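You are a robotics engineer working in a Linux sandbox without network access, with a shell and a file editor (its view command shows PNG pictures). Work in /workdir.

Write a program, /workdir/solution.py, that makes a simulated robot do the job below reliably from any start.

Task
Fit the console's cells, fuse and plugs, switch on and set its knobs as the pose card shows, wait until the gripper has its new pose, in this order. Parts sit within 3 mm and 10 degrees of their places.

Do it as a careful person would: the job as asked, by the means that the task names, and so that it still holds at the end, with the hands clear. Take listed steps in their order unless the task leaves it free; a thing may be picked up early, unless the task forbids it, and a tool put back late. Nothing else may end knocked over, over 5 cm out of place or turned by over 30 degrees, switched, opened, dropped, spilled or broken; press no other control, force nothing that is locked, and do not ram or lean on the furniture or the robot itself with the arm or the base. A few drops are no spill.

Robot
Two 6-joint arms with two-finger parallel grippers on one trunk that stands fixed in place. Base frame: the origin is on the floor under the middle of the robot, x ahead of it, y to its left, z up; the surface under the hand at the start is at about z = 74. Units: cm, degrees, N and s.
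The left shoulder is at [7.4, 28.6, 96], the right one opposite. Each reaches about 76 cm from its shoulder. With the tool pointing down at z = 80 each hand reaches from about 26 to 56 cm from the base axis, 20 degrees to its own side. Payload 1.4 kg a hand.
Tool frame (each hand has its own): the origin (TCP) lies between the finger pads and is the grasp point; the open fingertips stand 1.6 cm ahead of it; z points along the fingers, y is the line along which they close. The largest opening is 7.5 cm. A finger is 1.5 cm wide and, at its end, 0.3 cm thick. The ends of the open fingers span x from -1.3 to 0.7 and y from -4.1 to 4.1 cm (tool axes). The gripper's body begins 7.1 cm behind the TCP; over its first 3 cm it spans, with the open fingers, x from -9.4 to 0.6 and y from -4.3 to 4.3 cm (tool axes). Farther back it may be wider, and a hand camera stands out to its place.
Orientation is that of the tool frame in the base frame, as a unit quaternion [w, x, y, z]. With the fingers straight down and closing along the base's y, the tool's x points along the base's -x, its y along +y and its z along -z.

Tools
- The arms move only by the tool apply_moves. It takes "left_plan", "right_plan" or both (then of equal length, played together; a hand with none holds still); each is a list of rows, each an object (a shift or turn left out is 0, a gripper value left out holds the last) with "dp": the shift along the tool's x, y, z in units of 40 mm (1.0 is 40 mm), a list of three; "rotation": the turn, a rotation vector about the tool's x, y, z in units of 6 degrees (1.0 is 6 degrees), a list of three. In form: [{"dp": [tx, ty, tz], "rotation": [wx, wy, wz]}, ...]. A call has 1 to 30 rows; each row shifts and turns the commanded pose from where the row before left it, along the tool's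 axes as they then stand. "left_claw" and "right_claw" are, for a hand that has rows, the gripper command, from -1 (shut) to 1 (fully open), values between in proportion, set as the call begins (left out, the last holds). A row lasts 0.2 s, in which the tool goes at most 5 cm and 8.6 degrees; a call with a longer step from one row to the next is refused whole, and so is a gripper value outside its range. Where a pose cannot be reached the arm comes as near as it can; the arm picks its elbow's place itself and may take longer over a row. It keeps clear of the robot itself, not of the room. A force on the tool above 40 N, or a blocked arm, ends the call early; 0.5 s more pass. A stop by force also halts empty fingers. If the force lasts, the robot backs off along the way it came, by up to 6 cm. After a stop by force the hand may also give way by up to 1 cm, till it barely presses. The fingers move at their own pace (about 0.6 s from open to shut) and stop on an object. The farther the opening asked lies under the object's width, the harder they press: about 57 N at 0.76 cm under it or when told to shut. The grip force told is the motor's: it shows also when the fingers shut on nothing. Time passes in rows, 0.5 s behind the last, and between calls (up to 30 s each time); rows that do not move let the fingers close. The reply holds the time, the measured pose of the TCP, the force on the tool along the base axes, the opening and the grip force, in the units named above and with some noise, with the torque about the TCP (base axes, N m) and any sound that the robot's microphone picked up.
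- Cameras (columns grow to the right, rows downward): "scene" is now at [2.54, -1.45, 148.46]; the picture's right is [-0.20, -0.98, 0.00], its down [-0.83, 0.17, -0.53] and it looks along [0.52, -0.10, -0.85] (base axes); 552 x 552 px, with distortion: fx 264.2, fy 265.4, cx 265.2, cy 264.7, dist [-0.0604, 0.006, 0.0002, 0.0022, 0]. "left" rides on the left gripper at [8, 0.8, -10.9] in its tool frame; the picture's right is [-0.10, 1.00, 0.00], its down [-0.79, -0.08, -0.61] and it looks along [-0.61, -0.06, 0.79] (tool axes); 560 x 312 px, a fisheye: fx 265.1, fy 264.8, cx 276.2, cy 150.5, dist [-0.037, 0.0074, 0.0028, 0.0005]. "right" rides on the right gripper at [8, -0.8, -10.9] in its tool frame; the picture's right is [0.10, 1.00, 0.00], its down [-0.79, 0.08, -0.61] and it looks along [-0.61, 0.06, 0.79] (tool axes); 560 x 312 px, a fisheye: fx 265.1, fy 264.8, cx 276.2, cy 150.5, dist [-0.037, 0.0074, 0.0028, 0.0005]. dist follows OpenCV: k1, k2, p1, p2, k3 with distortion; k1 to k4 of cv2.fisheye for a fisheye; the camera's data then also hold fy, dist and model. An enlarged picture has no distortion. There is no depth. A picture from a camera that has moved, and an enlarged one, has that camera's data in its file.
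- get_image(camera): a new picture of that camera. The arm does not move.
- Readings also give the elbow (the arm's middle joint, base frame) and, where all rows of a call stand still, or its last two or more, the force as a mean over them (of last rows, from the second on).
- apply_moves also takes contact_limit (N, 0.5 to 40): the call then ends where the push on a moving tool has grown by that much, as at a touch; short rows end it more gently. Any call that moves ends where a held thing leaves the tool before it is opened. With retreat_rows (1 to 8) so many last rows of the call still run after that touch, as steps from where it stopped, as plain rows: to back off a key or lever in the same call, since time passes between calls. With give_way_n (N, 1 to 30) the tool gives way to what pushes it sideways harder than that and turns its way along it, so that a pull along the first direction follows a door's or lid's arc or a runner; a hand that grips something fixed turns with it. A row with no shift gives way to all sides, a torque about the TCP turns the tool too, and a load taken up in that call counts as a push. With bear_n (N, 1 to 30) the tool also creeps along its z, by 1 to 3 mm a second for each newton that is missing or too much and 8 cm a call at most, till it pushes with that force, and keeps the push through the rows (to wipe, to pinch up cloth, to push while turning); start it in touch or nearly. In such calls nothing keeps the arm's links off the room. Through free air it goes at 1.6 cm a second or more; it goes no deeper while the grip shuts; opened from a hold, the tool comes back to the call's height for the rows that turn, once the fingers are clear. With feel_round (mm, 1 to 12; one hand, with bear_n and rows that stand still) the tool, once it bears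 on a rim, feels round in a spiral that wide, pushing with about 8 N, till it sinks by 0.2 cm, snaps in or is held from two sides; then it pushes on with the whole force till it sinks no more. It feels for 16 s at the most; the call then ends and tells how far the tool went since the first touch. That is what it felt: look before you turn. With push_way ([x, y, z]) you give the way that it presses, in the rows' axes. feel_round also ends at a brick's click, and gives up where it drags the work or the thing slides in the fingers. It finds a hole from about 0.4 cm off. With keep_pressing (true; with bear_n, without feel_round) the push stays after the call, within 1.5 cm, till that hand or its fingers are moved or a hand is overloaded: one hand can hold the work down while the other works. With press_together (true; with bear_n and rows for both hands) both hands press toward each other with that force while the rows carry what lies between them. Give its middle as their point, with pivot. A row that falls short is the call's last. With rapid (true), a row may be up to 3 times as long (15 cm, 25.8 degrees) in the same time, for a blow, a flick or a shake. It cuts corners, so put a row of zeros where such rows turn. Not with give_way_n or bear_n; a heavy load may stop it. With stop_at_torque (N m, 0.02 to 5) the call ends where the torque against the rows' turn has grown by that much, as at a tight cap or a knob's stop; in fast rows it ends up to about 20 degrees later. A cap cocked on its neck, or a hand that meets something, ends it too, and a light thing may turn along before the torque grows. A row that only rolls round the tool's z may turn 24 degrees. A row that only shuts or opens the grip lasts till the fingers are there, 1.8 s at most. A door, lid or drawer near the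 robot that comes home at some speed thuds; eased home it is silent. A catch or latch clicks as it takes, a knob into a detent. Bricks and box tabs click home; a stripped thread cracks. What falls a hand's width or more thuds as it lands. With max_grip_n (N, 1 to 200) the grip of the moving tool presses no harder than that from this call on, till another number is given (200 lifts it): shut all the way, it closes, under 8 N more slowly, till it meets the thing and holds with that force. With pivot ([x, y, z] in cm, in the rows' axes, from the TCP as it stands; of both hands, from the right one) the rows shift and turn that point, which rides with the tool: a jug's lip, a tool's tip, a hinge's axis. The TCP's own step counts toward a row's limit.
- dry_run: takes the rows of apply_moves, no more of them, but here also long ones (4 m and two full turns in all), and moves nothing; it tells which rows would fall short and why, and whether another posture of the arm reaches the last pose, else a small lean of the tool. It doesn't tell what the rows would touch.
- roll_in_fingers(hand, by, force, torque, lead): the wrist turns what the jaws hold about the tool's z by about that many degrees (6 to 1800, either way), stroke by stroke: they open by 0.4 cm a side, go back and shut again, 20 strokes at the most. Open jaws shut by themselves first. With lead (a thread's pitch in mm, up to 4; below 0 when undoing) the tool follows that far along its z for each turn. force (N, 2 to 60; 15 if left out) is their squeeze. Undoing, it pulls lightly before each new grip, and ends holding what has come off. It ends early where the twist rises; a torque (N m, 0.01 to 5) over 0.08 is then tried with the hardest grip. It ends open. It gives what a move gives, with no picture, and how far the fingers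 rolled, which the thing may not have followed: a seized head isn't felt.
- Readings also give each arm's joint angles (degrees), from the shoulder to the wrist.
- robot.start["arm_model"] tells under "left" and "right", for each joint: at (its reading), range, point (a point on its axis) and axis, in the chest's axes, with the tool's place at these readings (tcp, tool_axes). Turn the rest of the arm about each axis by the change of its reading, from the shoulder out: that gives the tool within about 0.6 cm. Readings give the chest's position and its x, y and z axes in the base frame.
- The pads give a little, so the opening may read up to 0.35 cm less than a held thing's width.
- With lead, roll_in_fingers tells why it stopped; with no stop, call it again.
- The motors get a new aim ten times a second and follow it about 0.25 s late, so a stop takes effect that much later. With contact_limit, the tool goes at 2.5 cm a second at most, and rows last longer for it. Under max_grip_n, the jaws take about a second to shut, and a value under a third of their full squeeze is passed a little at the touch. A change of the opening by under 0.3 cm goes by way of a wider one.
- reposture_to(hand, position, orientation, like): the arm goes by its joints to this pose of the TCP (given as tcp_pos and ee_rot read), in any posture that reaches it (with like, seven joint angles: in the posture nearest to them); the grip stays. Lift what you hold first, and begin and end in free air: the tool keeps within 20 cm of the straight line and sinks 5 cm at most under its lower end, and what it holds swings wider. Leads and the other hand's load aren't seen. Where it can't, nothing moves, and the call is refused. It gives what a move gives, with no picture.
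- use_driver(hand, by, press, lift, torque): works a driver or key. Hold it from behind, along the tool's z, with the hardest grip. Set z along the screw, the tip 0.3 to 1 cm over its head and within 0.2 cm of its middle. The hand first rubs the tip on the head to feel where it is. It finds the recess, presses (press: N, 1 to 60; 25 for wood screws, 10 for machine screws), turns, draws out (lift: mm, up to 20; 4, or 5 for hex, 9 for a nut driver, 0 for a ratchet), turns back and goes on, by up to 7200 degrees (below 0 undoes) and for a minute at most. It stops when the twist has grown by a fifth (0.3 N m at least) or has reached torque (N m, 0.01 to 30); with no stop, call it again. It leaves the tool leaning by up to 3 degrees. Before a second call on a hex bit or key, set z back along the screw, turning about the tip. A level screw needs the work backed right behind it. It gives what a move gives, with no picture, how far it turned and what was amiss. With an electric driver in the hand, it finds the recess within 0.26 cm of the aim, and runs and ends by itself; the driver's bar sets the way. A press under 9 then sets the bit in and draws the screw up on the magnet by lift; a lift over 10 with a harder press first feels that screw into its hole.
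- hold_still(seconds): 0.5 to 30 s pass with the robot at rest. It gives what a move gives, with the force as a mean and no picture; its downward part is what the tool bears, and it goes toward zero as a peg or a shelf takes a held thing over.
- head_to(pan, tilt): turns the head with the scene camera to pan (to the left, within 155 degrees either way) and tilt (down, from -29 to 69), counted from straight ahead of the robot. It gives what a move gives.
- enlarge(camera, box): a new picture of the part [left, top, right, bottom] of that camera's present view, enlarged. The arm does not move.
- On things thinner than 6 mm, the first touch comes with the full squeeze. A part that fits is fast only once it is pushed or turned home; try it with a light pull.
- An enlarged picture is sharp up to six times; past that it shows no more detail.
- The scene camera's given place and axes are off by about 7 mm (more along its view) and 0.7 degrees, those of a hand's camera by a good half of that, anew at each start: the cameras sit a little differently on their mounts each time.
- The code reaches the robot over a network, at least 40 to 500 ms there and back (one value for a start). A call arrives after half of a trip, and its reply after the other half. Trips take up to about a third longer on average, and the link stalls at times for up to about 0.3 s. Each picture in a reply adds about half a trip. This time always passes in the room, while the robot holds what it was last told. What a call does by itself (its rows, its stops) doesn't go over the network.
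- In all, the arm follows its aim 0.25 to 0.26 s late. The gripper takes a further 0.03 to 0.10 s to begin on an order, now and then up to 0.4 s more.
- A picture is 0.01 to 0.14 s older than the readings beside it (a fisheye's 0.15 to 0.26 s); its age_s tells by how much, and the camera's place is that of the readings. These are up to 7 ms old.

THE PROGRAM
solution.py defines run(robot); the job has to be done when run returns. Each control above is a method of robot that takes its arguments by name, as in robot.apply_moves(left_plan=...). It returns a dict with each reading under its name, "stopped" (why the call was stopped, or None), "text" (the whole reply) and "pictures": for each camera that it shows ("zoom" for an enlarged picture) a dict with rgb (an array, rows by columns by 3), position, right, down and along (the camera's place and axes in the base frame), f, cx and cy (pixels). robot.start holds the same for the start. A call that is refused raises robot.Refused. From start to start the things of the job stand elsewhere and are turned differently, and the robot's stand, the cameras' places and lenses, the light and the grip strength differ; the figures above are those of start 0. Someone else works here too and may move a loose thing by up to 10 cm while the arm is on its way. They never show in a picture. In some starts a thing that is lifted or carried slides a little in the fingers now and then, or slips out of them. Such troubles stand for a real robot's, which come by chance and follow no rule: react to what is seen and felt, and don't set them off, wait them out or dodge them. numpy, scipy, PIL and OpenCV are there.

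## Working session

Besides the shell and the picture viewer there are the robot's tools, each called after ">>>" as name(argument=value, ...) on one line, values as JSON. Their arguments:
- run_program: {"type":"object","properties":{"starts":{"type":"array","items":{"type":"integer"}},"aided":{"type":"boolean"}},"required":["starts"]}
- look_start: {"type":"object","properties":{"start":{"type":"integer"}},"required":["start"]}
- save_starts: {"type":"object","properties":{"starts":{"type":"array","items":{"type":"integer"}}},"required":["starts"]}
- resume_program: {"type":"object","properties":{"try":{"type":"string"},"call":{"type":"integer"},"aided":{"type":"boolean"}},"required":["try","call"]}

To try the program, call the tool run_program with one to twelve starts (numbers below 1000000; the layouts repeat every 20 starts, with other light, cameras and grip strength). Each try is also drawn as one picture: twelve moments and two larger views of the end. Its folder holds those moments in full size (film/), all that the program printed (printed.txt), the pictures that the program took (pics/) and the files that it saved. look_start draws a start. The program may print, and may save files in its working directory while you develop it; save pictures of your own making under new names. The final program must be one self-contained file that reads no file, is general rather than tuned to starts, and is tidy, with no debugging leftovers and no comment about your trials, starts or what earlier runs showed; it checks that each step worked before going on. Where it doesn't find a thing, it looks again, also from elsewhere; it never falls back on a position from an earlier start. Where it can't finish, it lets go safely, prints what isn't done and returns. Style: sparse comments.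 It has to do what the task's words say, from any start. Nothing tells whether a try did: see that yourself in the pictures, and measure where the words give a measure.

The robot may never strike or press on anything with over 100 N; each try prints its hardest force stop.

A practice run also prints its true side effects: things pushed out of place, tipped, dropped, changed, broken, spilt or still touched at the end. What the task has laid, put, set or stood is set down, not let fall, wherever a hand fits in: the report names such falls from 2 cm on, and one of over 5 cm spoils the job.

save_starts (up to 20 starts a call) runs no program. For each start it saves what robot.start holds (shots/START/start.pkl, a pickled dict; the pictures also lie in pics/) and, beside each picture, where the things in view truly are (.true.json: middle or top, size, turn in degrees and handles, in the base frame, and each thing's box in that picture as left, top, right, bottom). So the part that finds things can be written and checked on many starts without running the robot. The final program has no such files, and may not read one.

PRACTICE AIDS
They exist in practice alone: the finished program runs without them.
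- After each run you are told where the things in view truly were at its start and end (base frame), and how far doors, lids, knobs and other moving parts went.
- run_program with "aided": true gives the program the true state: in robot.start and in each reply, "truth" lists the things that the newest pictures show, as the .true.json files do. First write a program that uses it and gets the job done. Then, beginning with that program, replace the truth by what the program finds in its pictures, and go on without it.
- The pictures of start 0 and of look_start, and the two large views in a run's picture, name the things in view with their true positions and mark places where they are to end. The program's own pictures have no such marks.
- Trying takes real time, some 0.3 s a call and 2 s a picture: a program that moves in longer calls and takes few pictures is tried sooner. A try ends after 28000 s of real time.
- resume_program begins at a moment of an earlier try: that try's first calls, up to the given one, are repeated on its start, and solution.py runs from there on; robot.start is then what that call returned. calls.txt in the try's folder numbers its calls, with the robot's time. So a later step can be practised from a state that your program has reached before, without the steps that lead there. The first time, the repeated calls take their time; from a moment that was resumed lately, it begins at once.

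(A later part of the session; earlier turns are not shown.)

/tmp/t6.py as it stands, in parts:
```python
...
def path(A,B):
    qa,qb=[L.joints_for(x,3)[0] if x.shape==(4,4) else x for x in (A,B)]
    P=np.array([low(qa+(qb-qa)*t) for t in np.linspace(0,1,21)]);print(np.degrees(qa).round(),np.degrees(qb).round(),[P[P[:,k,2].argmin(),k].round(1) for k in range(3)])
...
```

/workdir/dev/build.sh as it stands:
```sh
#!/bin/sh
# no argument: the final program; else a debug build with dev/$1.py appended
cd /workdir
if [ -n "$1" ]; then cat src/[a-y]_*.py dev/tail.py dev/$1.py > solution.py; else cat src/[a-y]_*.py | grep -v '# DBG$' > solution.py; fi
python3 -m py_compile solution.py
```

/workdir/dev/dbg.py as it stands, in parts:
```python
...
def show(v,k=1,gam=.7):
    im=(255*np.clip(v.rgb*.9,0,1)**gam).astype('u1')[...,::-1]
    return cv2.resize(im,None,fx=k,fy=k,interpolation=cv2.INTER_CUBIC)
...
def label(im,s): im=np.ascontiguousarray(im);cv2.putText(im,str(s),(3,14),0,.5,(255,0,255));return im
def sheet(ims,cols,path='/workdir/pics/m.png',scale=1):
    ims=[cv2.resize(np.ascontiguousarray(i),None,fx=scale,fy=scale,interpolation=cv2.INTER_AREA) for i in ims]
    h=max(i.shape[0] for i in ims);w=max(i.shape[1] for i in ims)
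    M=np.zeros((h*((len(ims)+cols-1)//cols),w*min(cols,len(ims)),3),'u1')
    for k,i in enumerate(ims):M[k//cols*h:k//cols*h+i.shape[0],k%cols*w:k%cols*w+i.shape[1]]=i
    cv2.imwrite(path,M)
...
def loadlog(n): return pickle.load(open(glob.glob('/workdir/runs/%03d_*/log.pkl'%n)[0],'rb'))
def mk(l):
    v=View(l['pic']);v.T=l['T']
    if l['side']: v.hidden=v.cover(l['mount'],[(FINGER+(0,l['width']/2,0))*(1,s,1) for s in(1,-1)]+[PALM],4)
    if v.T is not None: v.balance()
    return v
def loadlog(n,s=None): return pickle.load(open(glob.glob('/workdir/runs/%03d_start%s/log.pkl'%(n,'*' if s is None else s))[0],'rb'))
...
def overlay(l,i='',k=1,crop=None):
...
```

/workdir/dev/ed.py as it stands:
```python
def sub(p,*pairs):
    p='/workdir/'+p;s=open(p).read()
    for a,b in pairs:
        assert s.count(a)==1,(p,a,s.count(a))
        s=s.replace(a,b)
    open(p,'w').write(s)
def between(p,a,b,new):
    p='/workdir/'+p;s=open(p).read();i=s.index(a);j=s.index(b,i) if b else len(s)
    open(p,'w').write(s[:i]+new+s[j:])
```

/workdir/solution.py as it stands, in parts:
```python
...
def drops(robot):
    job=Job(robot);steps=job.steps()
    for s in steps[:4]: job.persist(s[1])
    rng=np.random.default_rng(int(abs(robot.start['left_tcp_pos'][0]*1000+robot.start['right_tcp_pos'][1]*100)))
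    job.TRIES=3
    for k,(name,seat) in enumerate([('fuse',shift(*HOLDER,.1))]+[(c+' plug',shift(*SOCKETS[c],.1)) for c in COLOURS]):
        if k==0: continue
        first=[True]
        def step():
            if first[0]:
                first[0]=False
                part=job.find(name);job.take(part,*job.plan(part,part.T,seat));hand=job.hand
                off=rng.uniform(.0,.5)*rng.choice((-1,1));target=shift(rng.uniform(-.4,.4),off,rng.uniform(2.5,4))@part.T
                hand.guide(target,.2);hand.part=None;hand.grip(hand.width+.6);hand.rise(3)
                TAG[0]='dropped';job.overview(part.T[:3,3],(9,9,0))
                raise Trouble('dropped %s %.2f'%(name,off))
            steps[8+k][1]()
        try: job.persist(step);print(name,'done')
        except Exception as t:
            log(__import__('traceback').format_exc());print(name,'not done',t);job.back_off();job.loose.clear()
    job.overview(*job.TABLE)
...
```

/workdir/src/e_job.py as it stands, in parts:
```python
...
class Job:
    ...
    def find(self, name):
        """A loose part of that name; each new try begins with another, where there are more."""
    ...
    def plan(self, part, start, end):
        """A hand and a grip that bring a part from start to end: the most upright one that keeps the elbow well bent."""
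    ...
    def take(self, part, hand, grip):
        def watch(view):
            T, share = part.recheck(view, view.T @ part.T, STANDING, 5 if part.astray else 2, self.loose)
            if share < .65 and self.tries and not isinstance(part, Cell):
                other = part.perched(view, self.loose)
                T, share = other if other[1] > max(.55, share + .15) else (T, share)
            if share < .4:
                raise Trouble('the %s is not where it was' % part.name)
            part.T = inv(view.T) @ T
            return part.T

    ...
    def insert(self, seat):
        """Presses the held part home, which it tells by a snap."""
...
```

>>> run_program(starts=[1,2,5,6])

```text
start 1: the program ran to its end; ended at 301 s after 303 calls; force stops 0; side effects: none; picture: runs/029_start1/film.png
truly, at the start (base frame, cm): console cell middle [39.3, -26.6, 76.0], turned -135.0 degrees; console cell middle [36.1, -23.4, 76.0], turned 45.0 degrees; console cell middle [32.9, -20.2, 76.0], turned -135.0 degrees; console cell middle [29.8, -17.0, 76.0], turned -135.0 degrees; red servo plug middle [53.1, -17.3, 76.4], turned -135.0 degrees; yellow servo plug middle [47.2, -23.3, 76.4], turned -135.0 degrees; green servo plug middle [56.1, -14.4, 76.4], turned -135.0 degrees; blue servo plug middle [50.1, -20.3, 76.4], turned -135.0 degrees; trainer arm middle [77.9, 5.5, 77.9], turned 45.0 degrees; claw dial middle [41.9, -8.4, 79.4], turned to 54.0 degrees (shut 0.0, open 270.0); console switch middle [38.0, -12.1, 78.7], turned to -12.0 degrees (shut -12.0, open 12.0); roll dial middle [46.2, -4.2, 79.4], turned to 135.0 degrees (shut 0.0, open 270.0); lift dial middle [50.4, 0.1, 79.4], turned to 0.0 degrees (shut 0.0, open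 270.0); blue wiping cloth middle [34.4, -46.8, 75.4], its own corners [[35.5, -63.6, 74.1], [49.1, -50.3, 74.1], [32.1, -31.7, 74.1], [20.5, -42.4, 74.1]], 45% lying open; servo console middle [49.1, -6.0, 77.3], turned -135.0 degrees; pan dial middle [54.7, 4.3, 79.4], turned to 54.0 degrees (shut 0.0, open 270.0)
truly, at the end (base frame, cm): console cell middle [39.3, -26.6, 76.0], turned -135.0 degrees; console cell middle [36.1, -23.4, 76.0], turned 45.0 degrees; console cell middle [32.9, -20.2, 76.0], turned -135.0 degrees; console cell middle [29.8, -17.0, 76.0], turned -135.0 degrees; console fuse middle [60.1, 10.6, 75.9], turned -135.0 degrees; red servo plug middle [61.0, -0.6, 79.8], turned -134.0 degrees; yellow servo plug middle [58.6, -3.1, 79.8], turned -135.0 degrees; green servo plug middle [56.2, -5.5, 79.8], turned -134.0 degrees; blue servo plug middle [53.8, -7.9, 79.8], turned -135.0 degrees; trainer arm middle [77.9, 5.5, 77.9], turned 45.0 degrees; blue wiping cloth middle [34.4, -46.8, 75.4], its own corners [[35.5, -63.6, 74.1], [49.1, -50.3, 74.1], [32.1, -31.7, 74.1], [20.5, -42.4, 74.1]], 45% lying open; console switch middle [38.0, -12.1, 78.7], turned to -12.0 degrees (shut -12.0, open 12.0); claw dial middle [41.9, -8.4, 79.4], turned to 54.0 degrees (shut 0.0, open 270.0); pan dial middle [54.7, 4.3, 79.4], turned to 54.0 degrees (shut 0.0, open 270.0); lift dial middle [50.4, 0.1, 79.4], turned to 0.0 degrees (shut 0.0, open 270.0); roll dial middle [46.2, -4.2, 79.4], turned to 135.0 degrees (shut 0.0, open 270.0)
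truly, parts that move: claw dial turns from 0 (shut) to 270 (open) degrees: 54 at the start, 54 to 54 on the way, 54 at the end; console switch turns from -12 (shut) to 12 (open) degrees: -12 at the start, -12 to -12 on the way, -12 at the end; roll dial turns from 0 (shut) to 270 (open) degrees: 135 at the start, 135 to 135 on the way, 135 at the end; lift dial turns from 0 (shut) to 270 (open) degrees: 0 at the start, 0 to 0 on the way, 0 at the end; pan dial turns from 0 (shut) to 270 (open) degrees: 54 at the start, 54 to 54 on the way, 54 at the end
Trying again: dropped red plug -0.17
red plug done
Trying again: dropped yellow plug -0.38
yellow plug done
Trying again: dropped green plug -0.49
green plug done
Trying again: dropped blue plug -0.16
blue plug done

start 2: the program ran to its end; ended at 385 s after 275 calls; force stops 0; side effects: none; picture: runs/029_start2/film.png
truly, at the start (base frame, cm): console cell middle [39.3, -26.6, 76.0], turned -135.0 degrees; console cell middle [36.1, -23.4, 76.0], turned 45.0 degrees; console cell middle [32.9, -20.2, 76.0], turned -135.0 degrees; console cell middle [29.8, -17.0, 76.0], turned -135.0 degrees; console fuse middle [60.1, 10.6, 75.9], turned -135.0 degrees; red servo plug middle [53.1, -17.3, 76.4], turned -135.0 degrees; yellow servo plug middle [47.2, -23.3, 76.4], turned -135.0 degrees; green servo plug middle [56.1, -14.4, 76.4], turned -135.0 degrees; blue servo plug middle [50.1, -20.3, 76.4], turned -135.0 degrees; trainer arm middle [77.9, 5.5, 77.9], turned 45.0 degrees; console switch middle [38.0, -12.1, 78.7], turned to -12.0 degrees (shut -12.0, open 12.0); claw dial middle [41.9, -8.4, 79.4], turned to 54.0 degrees (shut 0.0, open 270.0); roll dial middle [46.2,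 -4.2, 79.4], turned to 135.0 degrees (shut 0.0, open 270.0); lift dial middle [50.4, 0.1, 79.4], turned to 0.0 degrees (shut 0.0, open 270.0); blue wiping cloth middle [34.4, -46.8, 75.4], its own corners [[35.5, -63.6, 74.1], [49.1, -50.3, 74.1], [32.1, -31.7, 74.1], [20.5, -42.4, 74.1]], 45% lying open; servo console middle [49.1, -6.0, 77.3], turned -135.0 degrees
truly, at the end (base frame, cm): console cell middle [39.3, -26.6, 76.0], turned -135.0 degrees; console cell middle [36.1, -23.4, 76.0], turned 45.0 degrees; console cell middle [32.9, -20.2, 76.0], turned -135.0 degrees; console cell middle [29.8, -17.0, 76.0], turned -135.0 degrees; console fuse middle [60.1, 10.6, 75.9], turned -135.0 degrees; red servo plug middle [61.0, -0.7, 79.8], turned -135.0 degrees; yellow servo plug middle [58.6, -3.1, 79.8], turned -135.0 degrees; green servo plug middle [56.2, -5.5, 79.8], turned -135.0 degrees; blue servo plug middle [53.8, -7.9, 79.8], turned -135.0 degrees; trainer arm middle [77.9, 5.5, 77.9], turned 45.0 degrees; blue wiping cloth middle [34.4, -46.8, 75.4], its own corners [[35.5, -63.6, 74.1], [49.1, -50.3, 74.1], [32.1, -31.7, 74.1], [20.5, -42.4, 74.1]], 45% lying open; console switch middle [38.0, -12.1, 78.7], turned to -12.0 degrees (shut -12.0, open 12.0); claw dial middle [41.9, -8.4, 79.4], turned to 54.0 degrees (shut 0.0, open 270.0); pan dial middle [54.7, 4.3, 79.4], turned to 54.0 degrees (shut 0.0, open 270.0); lift dial middle [50.4, 0.1, 79.4], turned to 0.0 degrees (shut 0.0, open 270.0); roll dial middle [46.2, -4.2, 79.4], turned to 135.0 degrees (shut 0.0, open 270.0)
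truly, parts that move: console switch turns from -12 (shut) to 12 (open) degrees: -12 at the start, -12 to -12 on the way, -12 at the end; claw dial turns from 0 (shut) to 270 (open) degrees: 54 at the start, 54 to 54 on the way, 54 at the end; roll dial turns from 0 (shut) to 270 (open) degrees: 135 at the start, 135 to 135 on the way, 135 at the end; lift dial turns from 0 (shut) to 270 (open) degrees: 0 at the start, 0 to 0 on the way, 0 at the end; pan dial turns from 0 (shut) to 270 (open) degrees: 54 at the start, 54 to 54 on the way, 54 at the end
Trying again: dropped red plug 0.13
red plug done
Trying again: dropped yellow plug -0.26
yellow plug done
Trying again: dropped green plug 0.06
green plug done
Trying again: dropped blue plug 0.34
blue plug done

start 5: the program ran to its end; ended at 275 s after 244 calls; force stops 0; side effects: none; picture: runs/029_start5/film.png
truly, at the start (base frame, cm): console cell middle [39.3, -26.6, 76.0], turned -135.0 degrees; console cell middle [36.1, -23.4, 76.0], turned 45.0 degrees; console cell middle [32.9, -20.2, 76.0], turned -135.0 degrees; console cell middle [29.8, -17.0, 76.0], turned -135.0 degrees; console fuse middle [60.1, 10.6, 75.9], turned -135.0 degrees; red servo plug middle [53.1, -17.3, 76.4], turned -135.0 degrees; yellow servo plug middle [47.2, -23.3, 76.4], turned -135.0 degrees; green servo plug middle [56.1, -14.4, 76.4], turned -135.0 degrees; blue servo plug middle [50.1, -20.3, 76.4], turned -135.0 degrees; trainer arm middle [77.9, 5.5, 77.9], turned 45.0 degrees; claw dial middle [41.9, -8.4, 79.4], turned to 54.0 degrees (shut 0.0, open 270.0); console switch middle [38.0, -12.1, 78.7], turned to -12.0 degrees (shut -12.0, open 12.0); roll dial middle [46.2, -4.2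, 79.4], turned to 135.0 degrees (shut 0.0, open 270.0); lift dial middle [50.4, 0.1, 79.4], turned to 0.0 degrees (shut 0.0, open 270.0); servo console middle [49.1, -6.0, 77.3], turned -135.0 degrees; pan dial middle [54.7, 4.3, 79.4], turned to 54.0 degrees (shut 0.0, open 270.0)
truly, at the end (base frame, cm): console cell middle [39.3, -26.6, 76.0], turned -135.0 degrees; console cell middle [36.1, -23.4, 76.0], turned 45.0 degrees; console cell middle [32.9, -20.2, 76.0], turned -135.0 degrees; console cell middle [29.8, -17.0, 76.0], turned -135.0 degrees; console fuse middle [60.1, 10.6, 75.9], turned -135.0 degrees; red servo plug middle [61.0, -0.7, 79.8], turned -135.0 degrees; yellow servo plug middle [58.6, -3.1, 79.8], turned -135.0 degrees; green servo plug middle [56.2, -15.0, 76.8], turned -141.0 degrees; blue servo plug middle [53.8, -7.9, 79.8], turned -134.0 degrees; trainer arm middle [77.9, 5.5, 77.9], turned 45.0 degrees; blue wiping cloth middle [34.4, -46.8, 75.4], its own corners [[35.5, -63.6, 74.1], [49.1, -50.3, 74.1], [32.1, -31.7, 74.1], [20.5, -42.4, 74.1]], 45% lying open; console switch middle [38.0, -12.1, 78.7], turned to -12.0 degrees (shut -12.0, open 12.0); claw dial middle [41.9, -8.4, 79.4], turned to 54.0 degrees (shut 0.0, open 270.0); pan dial middle [54.7, 4.3, 79.4], turned to 54.0 degrees (shut 0.0, open 270.0); lift dial middle [50.4, 0.1, 79.4], turned to 0.0 degrees (shut 0.0, open 270.0); roll dial middle [46.2, -4.2, 79.4], turned to 135.0 degrees (shut 0.0, open 270.0)
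truly, parts that move: claw dial turns from 0 (shut) to 270 (open) degrees: 54 at the start, 54 to 54 on the way, 54 at the end; console switch turns from -12 (shut) to 12 (open) degrees: -12 at the start, -12 to -12 on the way, -12 at the end; roll dial turns from 0 (shut) to 270 (open) degrees: 135 at the start, 135 to 135 on the way, 135 at the end; lift dial turns from 0 (shut) to 270 (open) degrees: 0 at the start, 0 to 0 on the way, 0 at the end; pan dial turns from 0 (shut) to 270 (open) degrees: 54 at the start, 54 to 54 on the way, 54 at the end
Trying again: dropped red plug -0.15
red plug done
Trying again: dropped yellow plug -0.40
yellow plug done
Trying again: dropped green plug -0.13
Trying again: the green plug is out of reach
green plug not done the green plug is out of reach
Trying again: dropped blue plug -0.30
blue plug done

start 6: the program ran to its end; ended at 304 s after 297 calls; force stops 0; side effects: none; picture: runs/029_start6/film.png
truly, at the start (base frame, cm): console cell middle [39.3, -26.6, 76.0], turned -135.0 degrees; console cell middle [36.1, -23.4, 76.0], turned 45.0 degrees; console cell middle [32.9, -20.2, 76.0], turned -135.0 degrees; console cell middle [29.8, -17.0, 76.0], turned -135.0 degrees; console fuse middle [60.1, 10.6, 75.9], turned -135.0 degrees; red servo plug middle [53.1, -17.3, 76.4], turned -135.0 degrees; yellow servo plug middle [47.2, -23.3, 76.4], turned -135.0 degrees; green servo plug middle [56.1, -14.4, 76.4], turned -135.0 degrees; blue servo plug middle [50.1, -20.3, 76.4], turned -135.0 degrees; trainer arm middle [77.9, 5.5, 77.9], turned 45.0 degrees; console switch middle [38.0, -12.1, 78.7], turned to -12.0 degrees (shut -12.0, open 12.0); claw dial middle [41.9, -8.4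, 79.4], turned to 54.0 degrees (shut 0.0, open 270.0); roll dial middle [46.2, -4.2, 79.4], turned to 135.0 degrees (shut 0.0, open 270.0); lift dial middle [50.4, 0.1, 79.4], turned to 0.0 degrees (shut 0.0, open 270.0); servo console middle [49.1, -6.0, 77.3], turned -135.0 degrees; pan dial middle [54.7, 4.3, 79.4], turned to 54.0 degrees (shut 0.0, open 270.0)
truly, at the end (base frame, cm): console cell middle [39.3, -26.6, 76.0], turned -135.0 degrees; console cell middle [36.1, -23.4, 76.0], turned 45.0 degrees; console cell middle [32.9, -20.2, 76.0], turned -135.0 degrees; console cell middle [29.8, -17.0, 76.0], turned -135.0 degrees; console fuse middle [60.1, 10.6, 75.9], turned -135.0 degrees; red servo plug middle [61.0, -0.7, 79.8], turned -135.0 degrees; yellow servo plug middle [58.6, -3.1, 79.8], turned -135.0 degrees; green servo plug middle [56.2, -5.5, 79.8], turned -135.0 degrees; blue servo plug middle [53.8, -7.9, 79.8], turned -135.0 degrees; trainer arm middle [77.9, 5.5, 77.9], turned 45.0 degrees; blue wiping cloth middle [34.4, -46.8, 75.4], its own corners [[35.5, -63.6, 74.1], [49.1, -50.3, 74.1], [32.1, -31.7, 74.1], [20.5, -42.4, 74.1]], 45% lying open; console switch middle [38.0, -12.1, 78.7], turned to -12.0 degrees (shut -12.0, open 12.0); claw dial middle [41.9, -8.4, 79.4], turned to 54.0 degrees (shut 0.0, open 270.0); pan dial middle [54.7, 4.3, 79.4], turned to 54.0 degrees (shut 0.0, open 270.0); lift dial middle [50.4, 0.1, 79.4], turned to 0.0 degrees (shut 0.0, open 270.0); roll dial middle [46.2, -4.2, 79.4], turned to 135.0 degrees (shut 0.0, open 270.0)
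truly, parts that move: console switch turns from -12 (shut) to 12 (open) degrees: -12 at the start, -12 to -12 on the way, -12 at the end; claw dial turns from 0 (shut) to 270 (open) degrees: 54 at the start, 54 to 54 on the way, 54 at the end; roll dial turns from 0 (shut) to 270 (open) degrees: 135 at the start, 135 to 135 on the way, 135 at the end; lift dial turns from 0 (shut) to 270 (open) degrees: 0 at the start, 0 to 0 on the way, 0 at the end; pan dial turns from 0 (shut) to 270 (open) degrees: 54 at the start, 54 to 54 on the way, 54 at the end
Trying again: dropped red plug 0.17
red plug done
Trying again: dropped yellow plug -0.18
yellow plug done
Trying again: dropped green plug 0.36
green plug done
Trying again: dropped blue plug 0.42
blue plug done
```

```bash
cd /workdir && cp -r src keep/src_v7 && grep -h -v ">> call\|nudge\|^  File\|^    [a-z~^]*.*[~^]\{3\}\|^cell\|odd" runs/029_start5/log.txt | grep -A10 "dropped green" | head -20; grep -h "^[a-z]* plug \[" runs/029_*/log.txt runs/028_*/log.txt | awk '{h=$(NF-1); if (h>12||h<-12) print}' | sort | uniq | head -20; grep -h "perched" runs/029_*/log.txt | head -60
cat > /tmp/t5.py <<'E'
import sys;sys.path.insert(0,'/workdir/dev')
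from dbg import *
L=loadlog(29,5)
d=[i for i,l in enumerate(L) if l['tag']=='dropped' and not l['side'] and L[i-1]['side'] and L[i-1]['tag']=='lifted']
v=mk(L[d[2]]);sheet([show(v,1)],1)
E
python3 /tmp/t5.py
```

```text
Trying again: dropped green plug -0.13
fuse [-19.52  -3.97  -3.35] -0.3 1.0
blue plug [ 9.41 10.77 -3.3 ] 0.5 0.97
green plug [ 0.97 11.64 -3.3 ] 86.3 0.66
Trying again: the green plug is out of reach
fuse [-19.52  -3.97  -3.35] 0.0 1.0
blue plug [ 9.41 10.77 -3.3 ] 0.6 0.97
green plug [ 0.99 11.64 -3.3 ] 86.0 0.69
Traceback (most recent call last):
green plug [ 0.64 11.25 -3.3 ] -25.1 0.66
green plug [ 0.65 11.25 -3.3 ] -23.0 0.69
green plug [ 0.97 11.64 -3.3 ] 86.3 0.66
green plug [ 0.97 11.64 -3.3 ] 86.4 0.71
green plug [ 0.98 11.64 -3.3 ] 85.9 0.66
green plug [ 0.99 11.64 -3.3 ] 86.0 0.69
green plug [ 1.08 11.76 -3.3 ] 85.1 0.74
green plug [ 1.1  11.78 -3.3 ] 77.4 0.74
yellow plug [13.6  10.88 -3.3 ] 49.6 0.83
    perched [ 0.06  0.07  0.01 -9.36 -0.16 -0.95] 0.991304347826087
    perched [-0.04 -0.01 -0.01 -9.39 -0.06 -1.38] 0.9375
    perched [-0.03 -0.   -0.02 -9.4  -0.44 -1.06] 0.9469026548672567
    perched [ 0.    0.03 -0.03 -9.84  0.1  -1.59] 0.9565217391304348
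    perched [ -0.05   0.02  -0.05 -10.15  -0.01  -1.9 ] 0.9557522123893806
    perched [  0.03   0.12  -0.04 -19.67  -0.55  -6.6 ] 0.9734513274336283
    perched [ -0.05   0.03  -0.05 -19.86  -0.14  -6.65] 0.9646017699115044
    perched [ -0.06   0.05  -0.04 -19.91  -0.31  -6.21] 0.9823008849557522
    perched [ -0.05   0.04  -0.07 -20.49   0.3   -5.79] 0.9652173913043478
    perched [  0.07  -0.01   0.01 -11.97  -0.65  -1.19] 0.8571428571428571
    perched [ -0.02  -0.03  -0.03 -12.94  -0.43   0.46] 0.8333333333333334
    perched [ -0.03  -0.    -0.04 -13.73  -0.28   1.11] 0.9565217391304348
    perched [ -0.04   0.05  -0.06 -11.54   0.29  -1.71] 0.808695652173913
    perched [  0.1   -0.01  -0.   -10.64   0.2   -0.72] 0.9469026548672567
    perched [ -0.05  -0.01  -0.03 -10.86  -0.81  -0.97] 0.9279279279279279
    perched [ -0.03   0.01  -0.04 -10.77  -0.72  -1.03] 0.9375
    perched [ -0.01   0.03  -0.05 -10.72  -0.64  -1.14] 0.9380530973451328
    perched [  0.04   0.09  -0.09 -20.67  -1.31  -7.98] 0.9351851851851852
    perched [ -0.04   0.08  -0.09 -20.76  -0.67  -8.37] 0.9393939393939394
    perched [ -0.02   0.05  -0.1  -20.83  -0.91  -7.98] 0.9646017699115044
    perched [ -0.03   0.07  -0.11 -21.04  -0.61  -7.51] 0.9736842105263158
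    perched [ 0.02  0.05  0.01 -8.51  0.27 -2.34] 1.0
    perched [ 0.09  0.04  0.04 -8.44  0.1  -3.85] 0.9416666666666667
    perched [-0.02 -0.08  0.04 -9.2  -0.21 -1.77] 0.9663865546218487
    perched [-0.01 -0.01  0.02 -9.35  0.27 -2.41] 0.975
    perched [  0.07   0.11   0.07 -11.34  -0.34  -2.27] 0.905982905982906
    perched [ -0.06  -0.05  -0.   -11.32  -0.44  -3.06] 0.847457627118644
    perched [ -0.04  -0.01  -0.05 -11.67  -0.52  -2.45] 0.925
    perched [  0.     0.03  -0.01 -11.87  -0.49  -1.95] 0.975
    perched [  0.     0.01  -0.01 -10.41  -0.14  -4.9 ] 0.7833333333333333
    perched [ -0.06  -0.04   0.01 -13.99   1.23   2.22] 0.8055555555555556
    perched [ -0.12   0.04  -0.05 -13.64  -0.42  -2.16] 0.8785046728971962
    perched [ -0.03   0.04  -0.05 -14.11  -0.02  -1.35] 0.8867924528301887
    perched [  0.06  -0.02  -0.02 -11.15   0.28  -2.24] 0.9666666666666667
    perched [ -0.05   0.02  -0.05 -11.27   0.97  -1.84] 0.9916666666666667
    perched [ -0.02   0.03  -0.06 -11.23   0.66  -2.71] 0.9833333333333333
    perched [ -0.01   0.03  -0.05 -11.26   0.53  -2.73] 0.9916666666666667
    perched [ -0.03   0.03  -0.05 -11.46   0.82  -2.17] 0.9583333333333334
    perched [  0.03  -0.1   -0.   -10.    -0.84   1.42] 0.8461538461538461
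    perched [-0.06 -0.01 -0.06 -9.5   0.51  1.25] 0.85
    perched [ 0.06  0.05  0.01 -0.01 -0.46 -5.1 ] 0.6333333333333333
    perched [ -0.     0.05  -0.04 -10.47   0.04  10.44] 0.8666666666666667
    perched [ -0.01   0.03  -0.03 -10.39  -0.11  10.28] 0.875
```

View /workdir/pics/m.png

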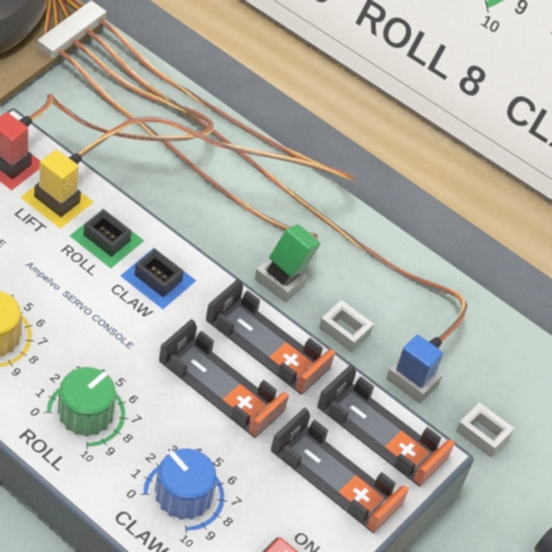

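```bash
cd /workdir && grep -n "def fit(self, name" -A16 src/e_job.py
```

```text
268:    def fit(self, name, seat):
269-        part = self.find(name)
270-        way = self.plan(part, part.T, seat)
271-        if isinstance(part, Cell) and (not way or part.astray or self.tries > 1):
272-            self.lay_flat(part, seat)
273-            way = self.plan(part, part.T, seat)
274-        if not way:
275-            raise Trouble('the %s is out of reach' % name)
276-        self.take(part, *way)
277-        self.insert(seat)
278-        TAG[0] = 'after'  # DBG
279-        if not (part.fills(self.hand.look(), seat) or part.fills(self.overview((0, 2, 0), (30, 12, 0)), seat)):
280-            raise Trouble('the %s has not stayed in its seat' % name)
281-
282-    # ------------------------------------------------------------ controls
283-
284-    def bench(self):
```

```bash
cd /workdir && python3 - <<'E'
import sys;sys.path.insert(0,'dev')
from ed import *
sub('src/e_job.py',("""        part = self.find(name)
        way = self.plan(part, part.T, seat)
""","""        part = self.find(name)
        if isinstance(part, Plug) and self.tries % 2:
            part.T[:3, :3] = seat[:3, :3]  # from afar, a leaning plug can seem turned
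        way = self.plan(part, part.T, seat)
"""))
E
dev/build.sh xc
```

```text
(no output)
```

>>> run_program(starts=[3,4,5])

```text
start 3: the program ran to its end; ended at 877 s after 802 calls; force stops 0; side effects: none; picture: runs/030_start3/film.png
truly, at the start (base frame, cm): console cell middle [39.3, -26.6, 76.0], turned -135.0 degrees; console cell middle [36.1, -23.4, 76.0], turned 45.0 degrees; console cell middle [32.9, -20.2, 76.0], turned -135.0 degrees; console cell middle [29.8, -17.0, 76.0], turned -135.0 degrees; console fuse middle [60.1, 10.6, 75.9], turned -135.0 degrees; red servo plug middle [53.1, -17.3, 76.4], turned -135.0 degrees; yellow servo plug middle [47.2, -23.3, 76.4], turned -135.0 degrees; green servo plug middle [56.1, -14.4, 76.4], turned -135.0 degrees; blue servo plug middle [50.1, -20.3, 76.4], turned -135.0 degrees; trainer arm middle [77.9, 5.5, 77.9], turned 45.0 degrees; console switch middle [38.0, -12.1, 78.7], turned to -12.0 degrees (shut -12.0, open 12.0); claw dial middle [41.9, -8.4, 79.4], turned to 54.0 degrees (shut 0.0, open 270.0); roll dial middle [46.2, -4.2, 79.4], turned to 135.0 degrees (shut 0.0, open 270.0); lift dial middle [50.4, 0.1, 79.4], turned to 0.0 degrees (shut 0.0, open 270.0); blue wiping cloth middle [34.4, -46.8, 75.4], its own corners [[35.5, -63.6, 74.1], [49.1, -50.3, 74.1], [32.1, -31.7, 74.1], [20.5, -42.4, 74.1]], 45% lying open; servo console middle [49.1, -6.0, 77.3], turned -135.0 degrees
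truly, at the end (base frame, cm): console cell middle [39.3, -26.6, 76.0], turned -135.0 degrees; console cell middle [36.1, -23.4, 76.0], turned 45.0 degrees; console cell middle [32.9, -20.2, 76.0], turned -135.0 degrees; console cell middle [29.8, -17.0, 76.0], turned -135.0 degrees; console fuse middle [60.1, 10.6, 75.9], turned -135.0 degrees; red servo plug middle [61.0, -0.7, 79.8], turned -135.0 degrees; yellow servo plug middle [58.6, -3.1, 79.8], turned -135.0 degrees; green servo plug middle [56.4, -14.5, 76.9], turned -147.0 degrees; blue servo plug middle [53.7, -7.9, 79.8], turned -135.0 degrees; trainer arm middle [77.9, 5.5, 77.9], turned 45.0 degrees; blue wiping cloth middle [34.4, -46.8, 75.4], its own corners [[35.5, -63.6, 74.1], [49.1, -50.3, 74.1], [32.1, -31.7, 74.1], [20.5, -42.4, 74.1]], 45% lying open; console switch middle [37.9, -12.1, 78.7], turned to -12.0 degrees (shut -12.0, open 12.0); claw dial middle [41.9, -8.4, 79.4], turned to 54.0 degrees (shut 0.0, open 270.0); pan dial middle [54.6, 4.3, 79.4], turned to 54.0 degrees (shut 0.0, open 270.0); lift dial middle [50.4, 0.0, 79.4], turned to 0.0 degrees (shut 0.0, open 270.0); roll dial middle [46.1, -4.2, 79.4], turned to 135.0 degrees (shut 0.0, open 270.0)
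truly, parts that move: console switch turns from -12 (shut) to 12 (open) degrees: -12 at the start, -12 to -12 on the way, -12 at the end; claw dial turns from 0 (shut) to 270 (open) degrees: 54 at the start, 54 to 54 on the way, 54 at the end; roll dial turns from 0 (shut) to 270 (open) degrees: 135 at the start, 135 to 135 on the way, 135 at the end; lift dial turns from 0 (shut) to 270 (open) degrees: 0 at the start, 0 to 0 on the way, 0 at the end; pan dial turns from 0 (shut) to 270 (open) degrees: 54 at the start, 54 to 54 on the way, 54 at the end
Trying again: dropped red plug 0.21
red plug done
Trying again: dropped yellow plug 0.23
yellow plug done
Trying again: dropped green plug -0.48
Trying again: the green plug does not go to its place
green plug not done the green plug does not go to its place
Trying again: dropped blue plug -0.07
blue plug done

start 4: the program ran to its end; ended at 319 s after 288 calls; force stops 0; side effects: none; picture: runs/030_start4/film.png
truly, at the start (base frame, cm): console cell middle [39.3, -26.6, 76.0], turned -135.0 degrees; console cell middle [36.1, -23.4, 76.0], turned 45.0 degrees; console cell middle [32.9, -20.2, 76.0], turned -135.0 degrees; console cell middle [29.8, -17.0, 76.0], turned -135.0 degrees; console fuse middle [60.1, 10.6, 75.9], turned -135.0 degrees; red servo plug middle [53.1, -17.3, 76.4], turned -135.0 degrees; yellow servo plug middle [47.2, -23.3, 76.4], turned -135.0 degrees; green servo plug middle [56.1, -14.4, 76.4], turned -135.0 degrees; blue servo plug middle [50.1, -20.3, 76.4], turned -135.0 degrees; trainer arm middle [77.9, 5.5, 77.9], turned 45.0 degrees; console switch middle [38.0, -12.1, 78.7], turned to -12.0 degrees (shut -12.0, open 12.0); claw dial middle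 [41.9, -8.4, 79.4], turned to 54.0 degrees (shut 0.0, open 270.0); roll dial middle [46.2, -4.2, 79.4], turned to 135.0 degrees (shut 0.0, open 270.0); lift dial middle [50.4, 0.1, 79.4], turned to 0.0 degrees (shut 0.0, open 270.0); blue wiping cloth middle [34.4, -46.8, 75.4], its own corners [[35.5, -63.6, 74.1], [49.1, -50.3, 74.1], [32.1, -31.7, 74.1], [20.5, -42.4, 74.1]], 45% lying open; servo console middle [49.1, -6.0, 77.3], turned -135.0 degrees
truly, at the end (base frame, cm): console cell middle [39.3, -26.6, 76.0], turned -135.0 degrees; console cell middle [36.1, -23.4, 76.0], turned 45.0 degrees; console cell middle [32.9, -20.2, 76.0], turned -135.0 degrees; console cell middle [29.8, -17.0, 76.0], turned -135.0 degrees; console fuse middle [60.1, 10.6, 75.9], turned -135.0 degrees; red servo plug middle [61.0, -0.7, 79.8], turned -135.0 degrees; yellow servo plug middle [58.6, -3.1, 79.8], turned -135.0 degrees; green servo plug middle [56.1, -14.5, 77.0], turned -136.0 degrees; blue servo plug middle [53.8, -7.9, 79.8], turned -135.0 degrees; trainer arm middle [77.9, 5.5, 77.9], turned 45.0 degrees; blue wiping cloth middle [34.4, -46.8, 75.4], its own corners [[35.5, -63.6, 74.1], [49.1, -50.3, 74.1], [32.1, -31.7, 74.1], [20.5, -42.4, 74.1]], 45% lying open; console switch middle [38.0, -12.1, 78.7], turned to -12.0 degrees (shut -12.0, open 12.0); claw dial middle [41.9, -8.4, 79.4], turned to 54.0 degrees (shut 0.0, open 270.0); pan dial middle [54.7, 4.3, 79.4], turned to 54.0 degrees (shut 0.0, open 270.0); lift dial middle [50.4, 0.1, 79.4], turned to 0.0 degrees (shut 0.0, open 270.0); roll dial middle [46.2, -4.2, 79.4], turned to 135.0 degrees (shut 0.0, open 270.0)
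truly, parts that move: console switch turns from -12 (shut) to 12 (open) degrees: -12 at the start, -12 to -12 on the way, -12 at the end; claw dial turns from 0 (shut) to 270 (open) degrees: 54 at the start, 54 to 54 on the way, 54 at the end; roll dial turns from 0 (shut) to 270 (open) degrees: 135 at the start, 135 to 135 on the way, 135 at the end; lift dial turns from 0 (shut) to 270 (open) degrees: 0 at the start, 0 to 0 on the way, 0 at the end; pan dial turns from 0 (shut) to 270 (open) degrees: 54 at the start, 54 to 54 on the way, 54 at the end
Trying again: dropped red plug -0.27
red plug done
Trying again: dropped yellow plug 0.29
yellow plug done
Trying again: dropped green plug -0.21
Trying again: the green plug is not where it was
green plug not done the green plug is not where it was
Trying again: dropped blue plug 0.47
blue plug done

start 5: the program ran to its end; ended at 328 s after 298 calls; force stops 0; side effects: none; picture: runs/030_start5/film.png
truly, at the start (base frame, cm): console cell middle [39.3, -26.6, 76.0], turned -135.0 degrees; console cell middle [36.1, -23.4, 76.0], turned 45.0 degrees; console cell middle [32.9, -20.2, 76.0], turned -135.0 degrees; console cell middle [29.8, -17.0, 76.0], turned -135.0 degrees; console fuse middle [60.1, 10.6, 75.9], turned -135.0 degrees; red servo plug middle [53.1, -17.3, 76.4], turned -135.0 degrees; yellow servo plug middle [47.2, -23.3, 76.4], turned -135.0 degrees; green servo plug middle [56.1, -14.4, 76.4], turned -135.0 degrees; blue servo plug middle [50.1, -20.3, 76.4], turned -135.0 degrees; trainer arm middle [77.9, 5.5, 77.9], turned 45.0 degrees; claw dial middle [41.9, -8.4, 79.4], turned to 54.0 degrees (shut 0.0, open 270.0); console switch middle [38.0, -12.1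, 78.7], turned to -12.0 degrees (shut -12.0, open 12.0); roll dial middle [46.2, -4.2, 79.4], turned to 135.0 degrees (shut 0.0, open 270.0); lift dial middle [50.4, 0.1, 79.4], turned to 0.0 degrees (shut 0.0, open 270.0); servo console middle [49.1, -6.0, 77.3], turned -135.0 degrees; pan dial middle [54.7, 4.3, 79.4], turned to 54.0 degrees (shut 0.0, open 270.0)
truly, at the end (base frame, cm): console cell middle [39.3, -26.6, 76.0], turned -135.0 degrees; console cell middle [36.1, -23.4, 76.0], turned 45.0 degrees; console cell middle [32.9, -20.2, 76.0], turned -135.0 degrees; console cell middle [29.8, -17.0, 76.0], turned -135.0 degrees; console fuse middle [60.1, 10.6, 75.9], turned -135.0 degrees; red servo plug middle [61.0, -0.7, 79.8], turned -135.0 degrees; yellow servo plug middle [58.6, -3.1, 79.8], turned -135.0 degrees; green servo plug middle [56.2, -5.5, 79.8], turned -135.0 degrees; blue servo plug middle [53.8, -7.9, 79.8], turned -134.0 degrees; trainer arm middle [77.9, 5.5, 77.9], turned 45.0 degrees; blue wiping cloth middle [34.4, -46.8, 75.4], its own corners [[35.5, -63.6, 74.1], [49.1, -50.3, 74.1], [32.1, -31.7, 74.1], [20.5, -42.4, 74.1]], 45% lying open; console switch middle [38.0, -12.1, 78.7], turned to -12.0 degrees (shut -12.0, open 12.0); claw dial middle [41.9, -8.4, 79.4], turned to 54.0 degrees (shut 0.0, open 270.0); pan dial middle [54.7, 4.3, 79.4], turned to 54.0 degrees (shut 0.0, open 270.0); lift dial middle [50.4, 0.1, 79.4], turned to 0.0 degrees (shut 0.0, open 270.0); roll dial middle [46.2, -4.2, 79.4], turned to 135.0 degrees (shut 0.0, open 270.0)
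truly, parts that move: claw dial turns from 0 (shut) to 270 (open) degrees: 54 at the start, 54 to 54 on the way, 54 at the end; console switch turns from -12 (shut) to 12 (open) degrees: -12 at the start, -12 to -12 on the way, -12 at the end; roll dial turns from 0 (shut) to 270 (open) degrees: 135 at the start, 135 to 135 on the way, 135 at the end; lift dial turns from 0 (shut) to 270 (open) degrees: 0 at the start, 0 to 0 on the way, 0 at the end; pan dial turns from 0 (shut) to 270 (open) degrees: 54 at the start, 54 to 54 on the way, 54 at the end
Trying again: dropped red plug -0.15
Trying again: the red plug is not where it was
red plug done
Trying again: dropped yellow plug -0.40
yellow plug done
Trying again: dropped green plug -0.13
green plug done
Trying again: dropped blue plug -0.30
blue plug done
```

```bash
cd /workdir && for s in 3 4; do echo == $s; grep -h -v ">> call\|nudge\|^  File\|^    [a-z~^]*.*[~^]\{3\}\|^cell\|odd\|^fuse\|^blue" runs/030_start$s/log.txt | grep -A34 "dropped green" | cut -c1-140; done
cat > /tmp/t6.py <<'E'
import sys;sys.path.insert(0,'/workdir/dev')
from dbg import *
ims=[]
for s,picks in ((3,(0,3,4,5,6,7,8,9,10,11,12,14)),(4,(0,2,3,4,5,6))):
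    L=loadlog(30,s)
    d=[i for i,l in enumerate(L) if l['tag']=='dropped' and not l['side'] and L[i-1]['side'] and L[i-1]['tag']=='lifted'][2]
    for k in picks:
        l=L[d+k];im=overlay(l,'%d +%d'%(s,k))
        if l['side']: im=label(im[190:470,140:420],'%d +%d %s'%(s,k,l['tag']))
        else: im=label(im[136:416,136:416],'%d +%d'%(s,k))
        ims.append(im)
sheet(ims,6)
E
python3 /tmp/t6.py
```

```text
== 3
Trying again: dropped green plug -0.48
green plug [ 0.98 11.34 -3.3 ] 2.2 0.71
== take green plug right lean 24
    recheck green plug 3 107 46 106 [ -0.36  -0.59   0.    -0.    -0.   -24.09]
    perched [  0.14   0.07   0.03  -9.76  -0.69 -13.3 ] 0.7232142857142857
  guide [ 0.42 -0.52 -2.08] [-0.24  0.11  0.08] 1
    recheck green plug 24 111 75 114 [ -0.03  -0.03  -0.    -0.     0.   -25.06]
  guide [-0.29 -0.1  -0.7 ] [  0.32   0.83 -25.27] 1
    recheck green plug 67 114 66 114 [ 0.    0.   -0.   -0.    0.   -0.46]
    perched [-0.   -0.    0.01 -6.57  0.72  5.02] 0.5535714285714286
  guide [-0.31 -0.03 -0.4 ] [  0.32   0.97 -19.58] 1
    recheck green plug 74 113 71 113 [-0.01 -0.01 -0.   -0.    0.   -0.84]
  guide [-0.37 -0.03 -0.37] [  0.42   1.29 -13.98] 1
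    recheck green plug 76 114 76 115 [ 0.    0.01 -0.    0.    0.   -2.87]
  guide [-0.1   0.05 -0.24] [ 0.14  1.34 -8.21] 1
    recheck green plug 58 115 60 116 [ 0.03  0.01 -0.    0.    0.   -9.06]
    perched [-0.12 -0.06 -0.09  3.97  0.84 -7.66] 0.5391304347826087
  guide [-0.04  0.1   0.02] [ 0.45  1.34 -2.65] 1
    recheck green plug 49 116 53 118 [  0.06   0.02  -0.     0.    -0.   -12.72]
    perched [-0.12 -0.05 -0.09  5.65  0.63 -9.44] 0.5258620689655172
  guide [ 0.14  0.02 -0.01] [0.62 0.72 0.01] 1
held off [ 0.17 -0.08  0.03 -0.25 -0.96 -0.09] width 1.07
    recheck green plug 46 114 73 108 [-0.    0.    0.38 -0.   -0.   -0.  ]
    recheck green plug 82 108 66 100 [-0.    0.    0.18 -0.   -0.   -0.  ]
  guide [-0.39 -0.12 -1.1 ] [-0.23  1.03  0.33] 1
    recheck green plug 91 117 79 117 [-0.    0.   -0.06 -0.   -0.    0.  ]
  guide [-0.02 -0.13 -1.06] [-0.14  0.22  0.21] 1
    recheck green plug 96 117 85 117 [-0.    0.   -0.07 -0.   -0.    0.  ]
  guide [-0.17 -0.02 -0.13] [-0.04  0.45  0.15] 1
    recheck green plug 96 117 84 117 [-0.    0.   -0.06 -0.   -0.    0.  ]
  guide [-0.09  0.04 -0.05] [-0.08  0.35  0.04] 1
  down [ 0.19 -0.04 -1.3  -0.31 -0.27  0.02] [-2.83  0.16  0.7 ]
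  down [ 0.27 -0.06 -1.22 -0.33 -0.41  0.07] [-1.62  1.64  3.9 ]
  press 6 [ 0.36 -0.05 -1.14 -0.22 -0.58  0.04] [-0.15  0.14  5.  ]
    recheck green plug 90 108 80 110 [-0.    0.   -0.06 -0.   -0.    0.  ]
== 4
Trying again: dropped green plug -0.21
green plug [ 0.92 11.28 -3.3 ] 2.6 0.74
== take green plug right lean 21
    recheck green plug 3 109 43 108 [ -0.43  -0.37   0.    -0.    -0.   -23.26]
    perched [  0.08   0.21   0.01  -8.36  -0.12 -12.82] 0.7368421052631579
  guide [ 0.11 -0.37 -1.91] [-0.11  0.29  0.46] 1
    recheck green plug 7 116 73 119 [  0.21  -0.06  -0.     0.     0.   -19.4 ]
    perched [  0.06  -0.08  -0.13  -8.12  -0.34 -13.82] 0.6896551724137931
  guide [-0.09 -0.05 -0.61] [  0.07   0.8  -19.25] 1
    recheck green plug 76 118 82 119 [-0.    0.03 -0.   -0.   -0.   -4.01]
    perched [ -0.03   0.01  -0.02 -19.07   0.38  18.76] 0.7796610169491526
  guide [-0.48  0.14  0.05] [  0.23   1.03 -13.52] 1
    recheck green plug 64 119 83 120 [ 0.01 -0.   -0.    0.    0.   -7.05]
  guide [-0.27  0.02 -0.07] [ -0.29   1.31 -15.12] 1
    recheck green plug 76 120 71 120 [ 0.02  0.02 -0.    0.    0.   -5.02]
    perched [-0.04 -0.04 -0.03  3.5   0.52 -5.58] 0.5416666666666666
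  guide [-0.05 -0.04 -0.06] [-0.62  1.35 -9.5 ] 1
    recheck green plug 57 120 60 120 [  0.03   0.06   0.     0.    -0.   -11.23]
    perched [ 0.02 -0.    0.01  5.71 -0.22 -8.99] 0.4666666666666667
  guide [-0.17 -0.08  0.11] [-0.79  1.43 -3.66] 1
    recheck green plug 14 120 50 120 [ -0.15  -0.05   0.     0.    -0.   -20.12]
    perched [ -0.11  -0.11   0.1    7.77  -0.6  -11.72] 0.4666666666666667
Trying again: the green plug is not where it was
green plug [ 0.92 11.29 -3.3 ] 2.9 0.77
== take green plug right lean 24
    recheck green plug 2 112 50 111 [ -0.37  -0.4    0.    -0.    -0.   -22.32]
    perched [  0.07   0.21  -0.02 -11.09  -0.62 -12.39] 0.7350427350427351
  guide [ 0.46 -0.33 -2.3 ] [-0.22 -0.25 -0.17] 1
    recheck green plug 26 117 75 119 [ -0.03  -0.01   0.    -0.     0.   -25.57]
    perched [ -0.04   0.02  -0.03 -11.02  -0.09 -12.76] 0.6837606837606838
  guide [-0.22  0.01 -0.7 ] [ -0.01   0.26 -25.98] 1
    recheck green plug 77 120 77 120 [-0.    0.    0.   -0.   -0.   -0.64]
    perched [  0.01   0.03  -0.   -18.62   1.76  18.97] 0.6101694915254238
  guide [-0.21 -0.02 -0.29] [ -0.43   0.64 -20.58] 1
    recheck green plug 79 118 83 118 [-0.   -0.01  0.   -0.   -0.   -2.3 ]
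```

View /workdir/pics/m.png

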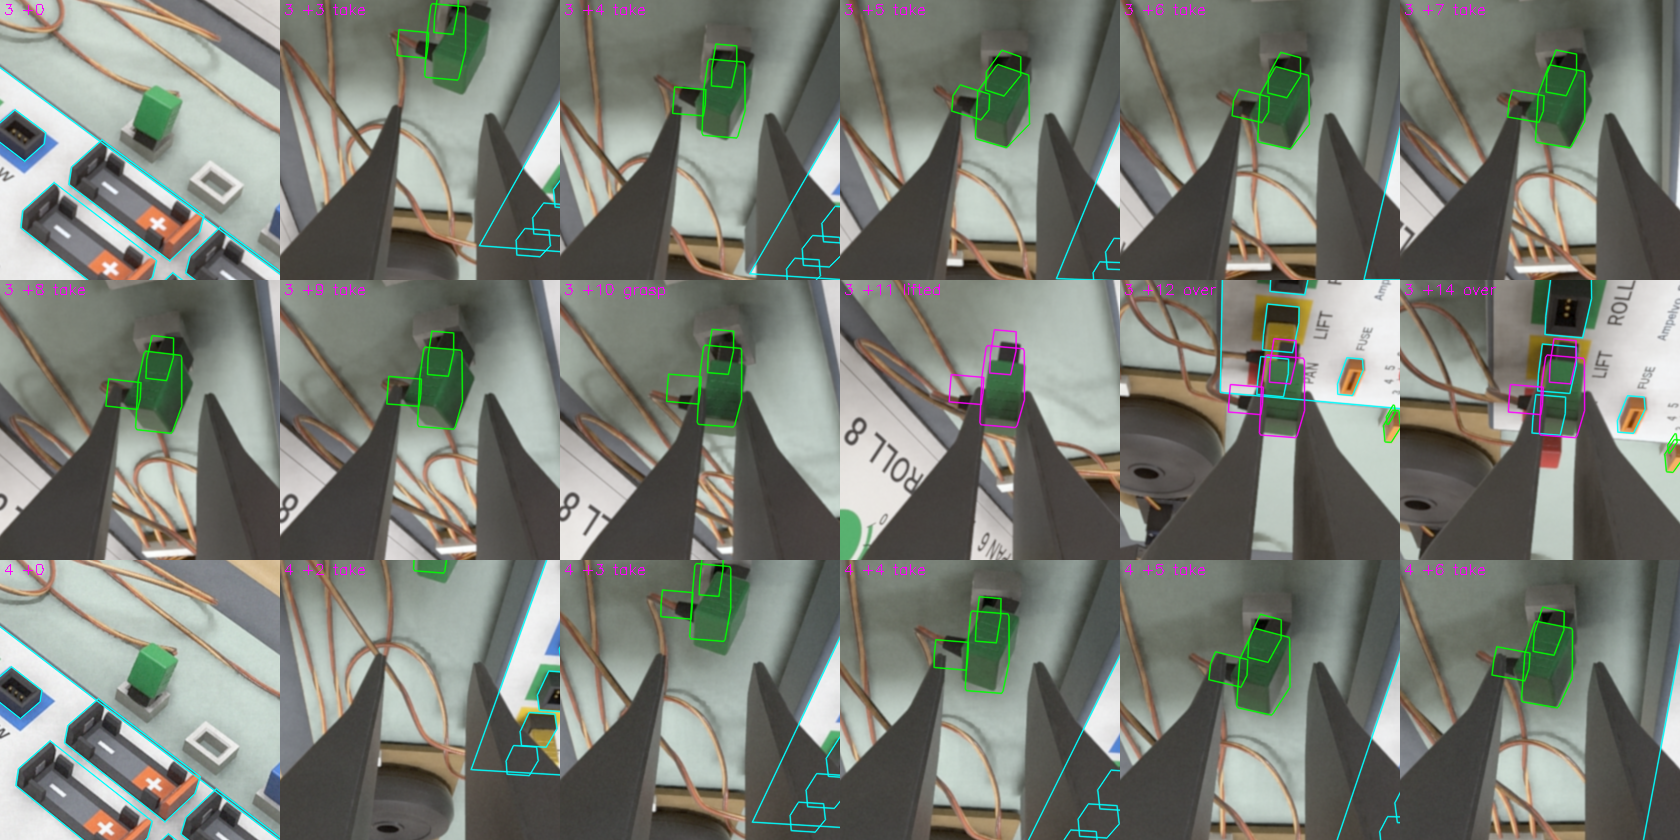

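```bash
cd /workdir && python3 - <<'E'
import sys;sys.path.insert(0,'dev')
from ed import *
sub('src/e_job.py',("""            if share < .65 and self.tries and not isinstance(part, Cell):
                other = part.perched(view, self.loose)
                T, share = other if other[1] > max(.55, share + .15) else (T, share)
""","""            if self.tries and not isinstance(part, Cell) and (part.astray or share < .65):
                perched = part.perched(view, self.loose)
                if part.astray or perched[1] > max(.55, share + .15):
                    (T, share), part.astray = perched, True
"""))
sub('dev/xc.py',("        if k==0: continue\n",""))
E
dev/build.sh xc
```

```text
(no output)
```

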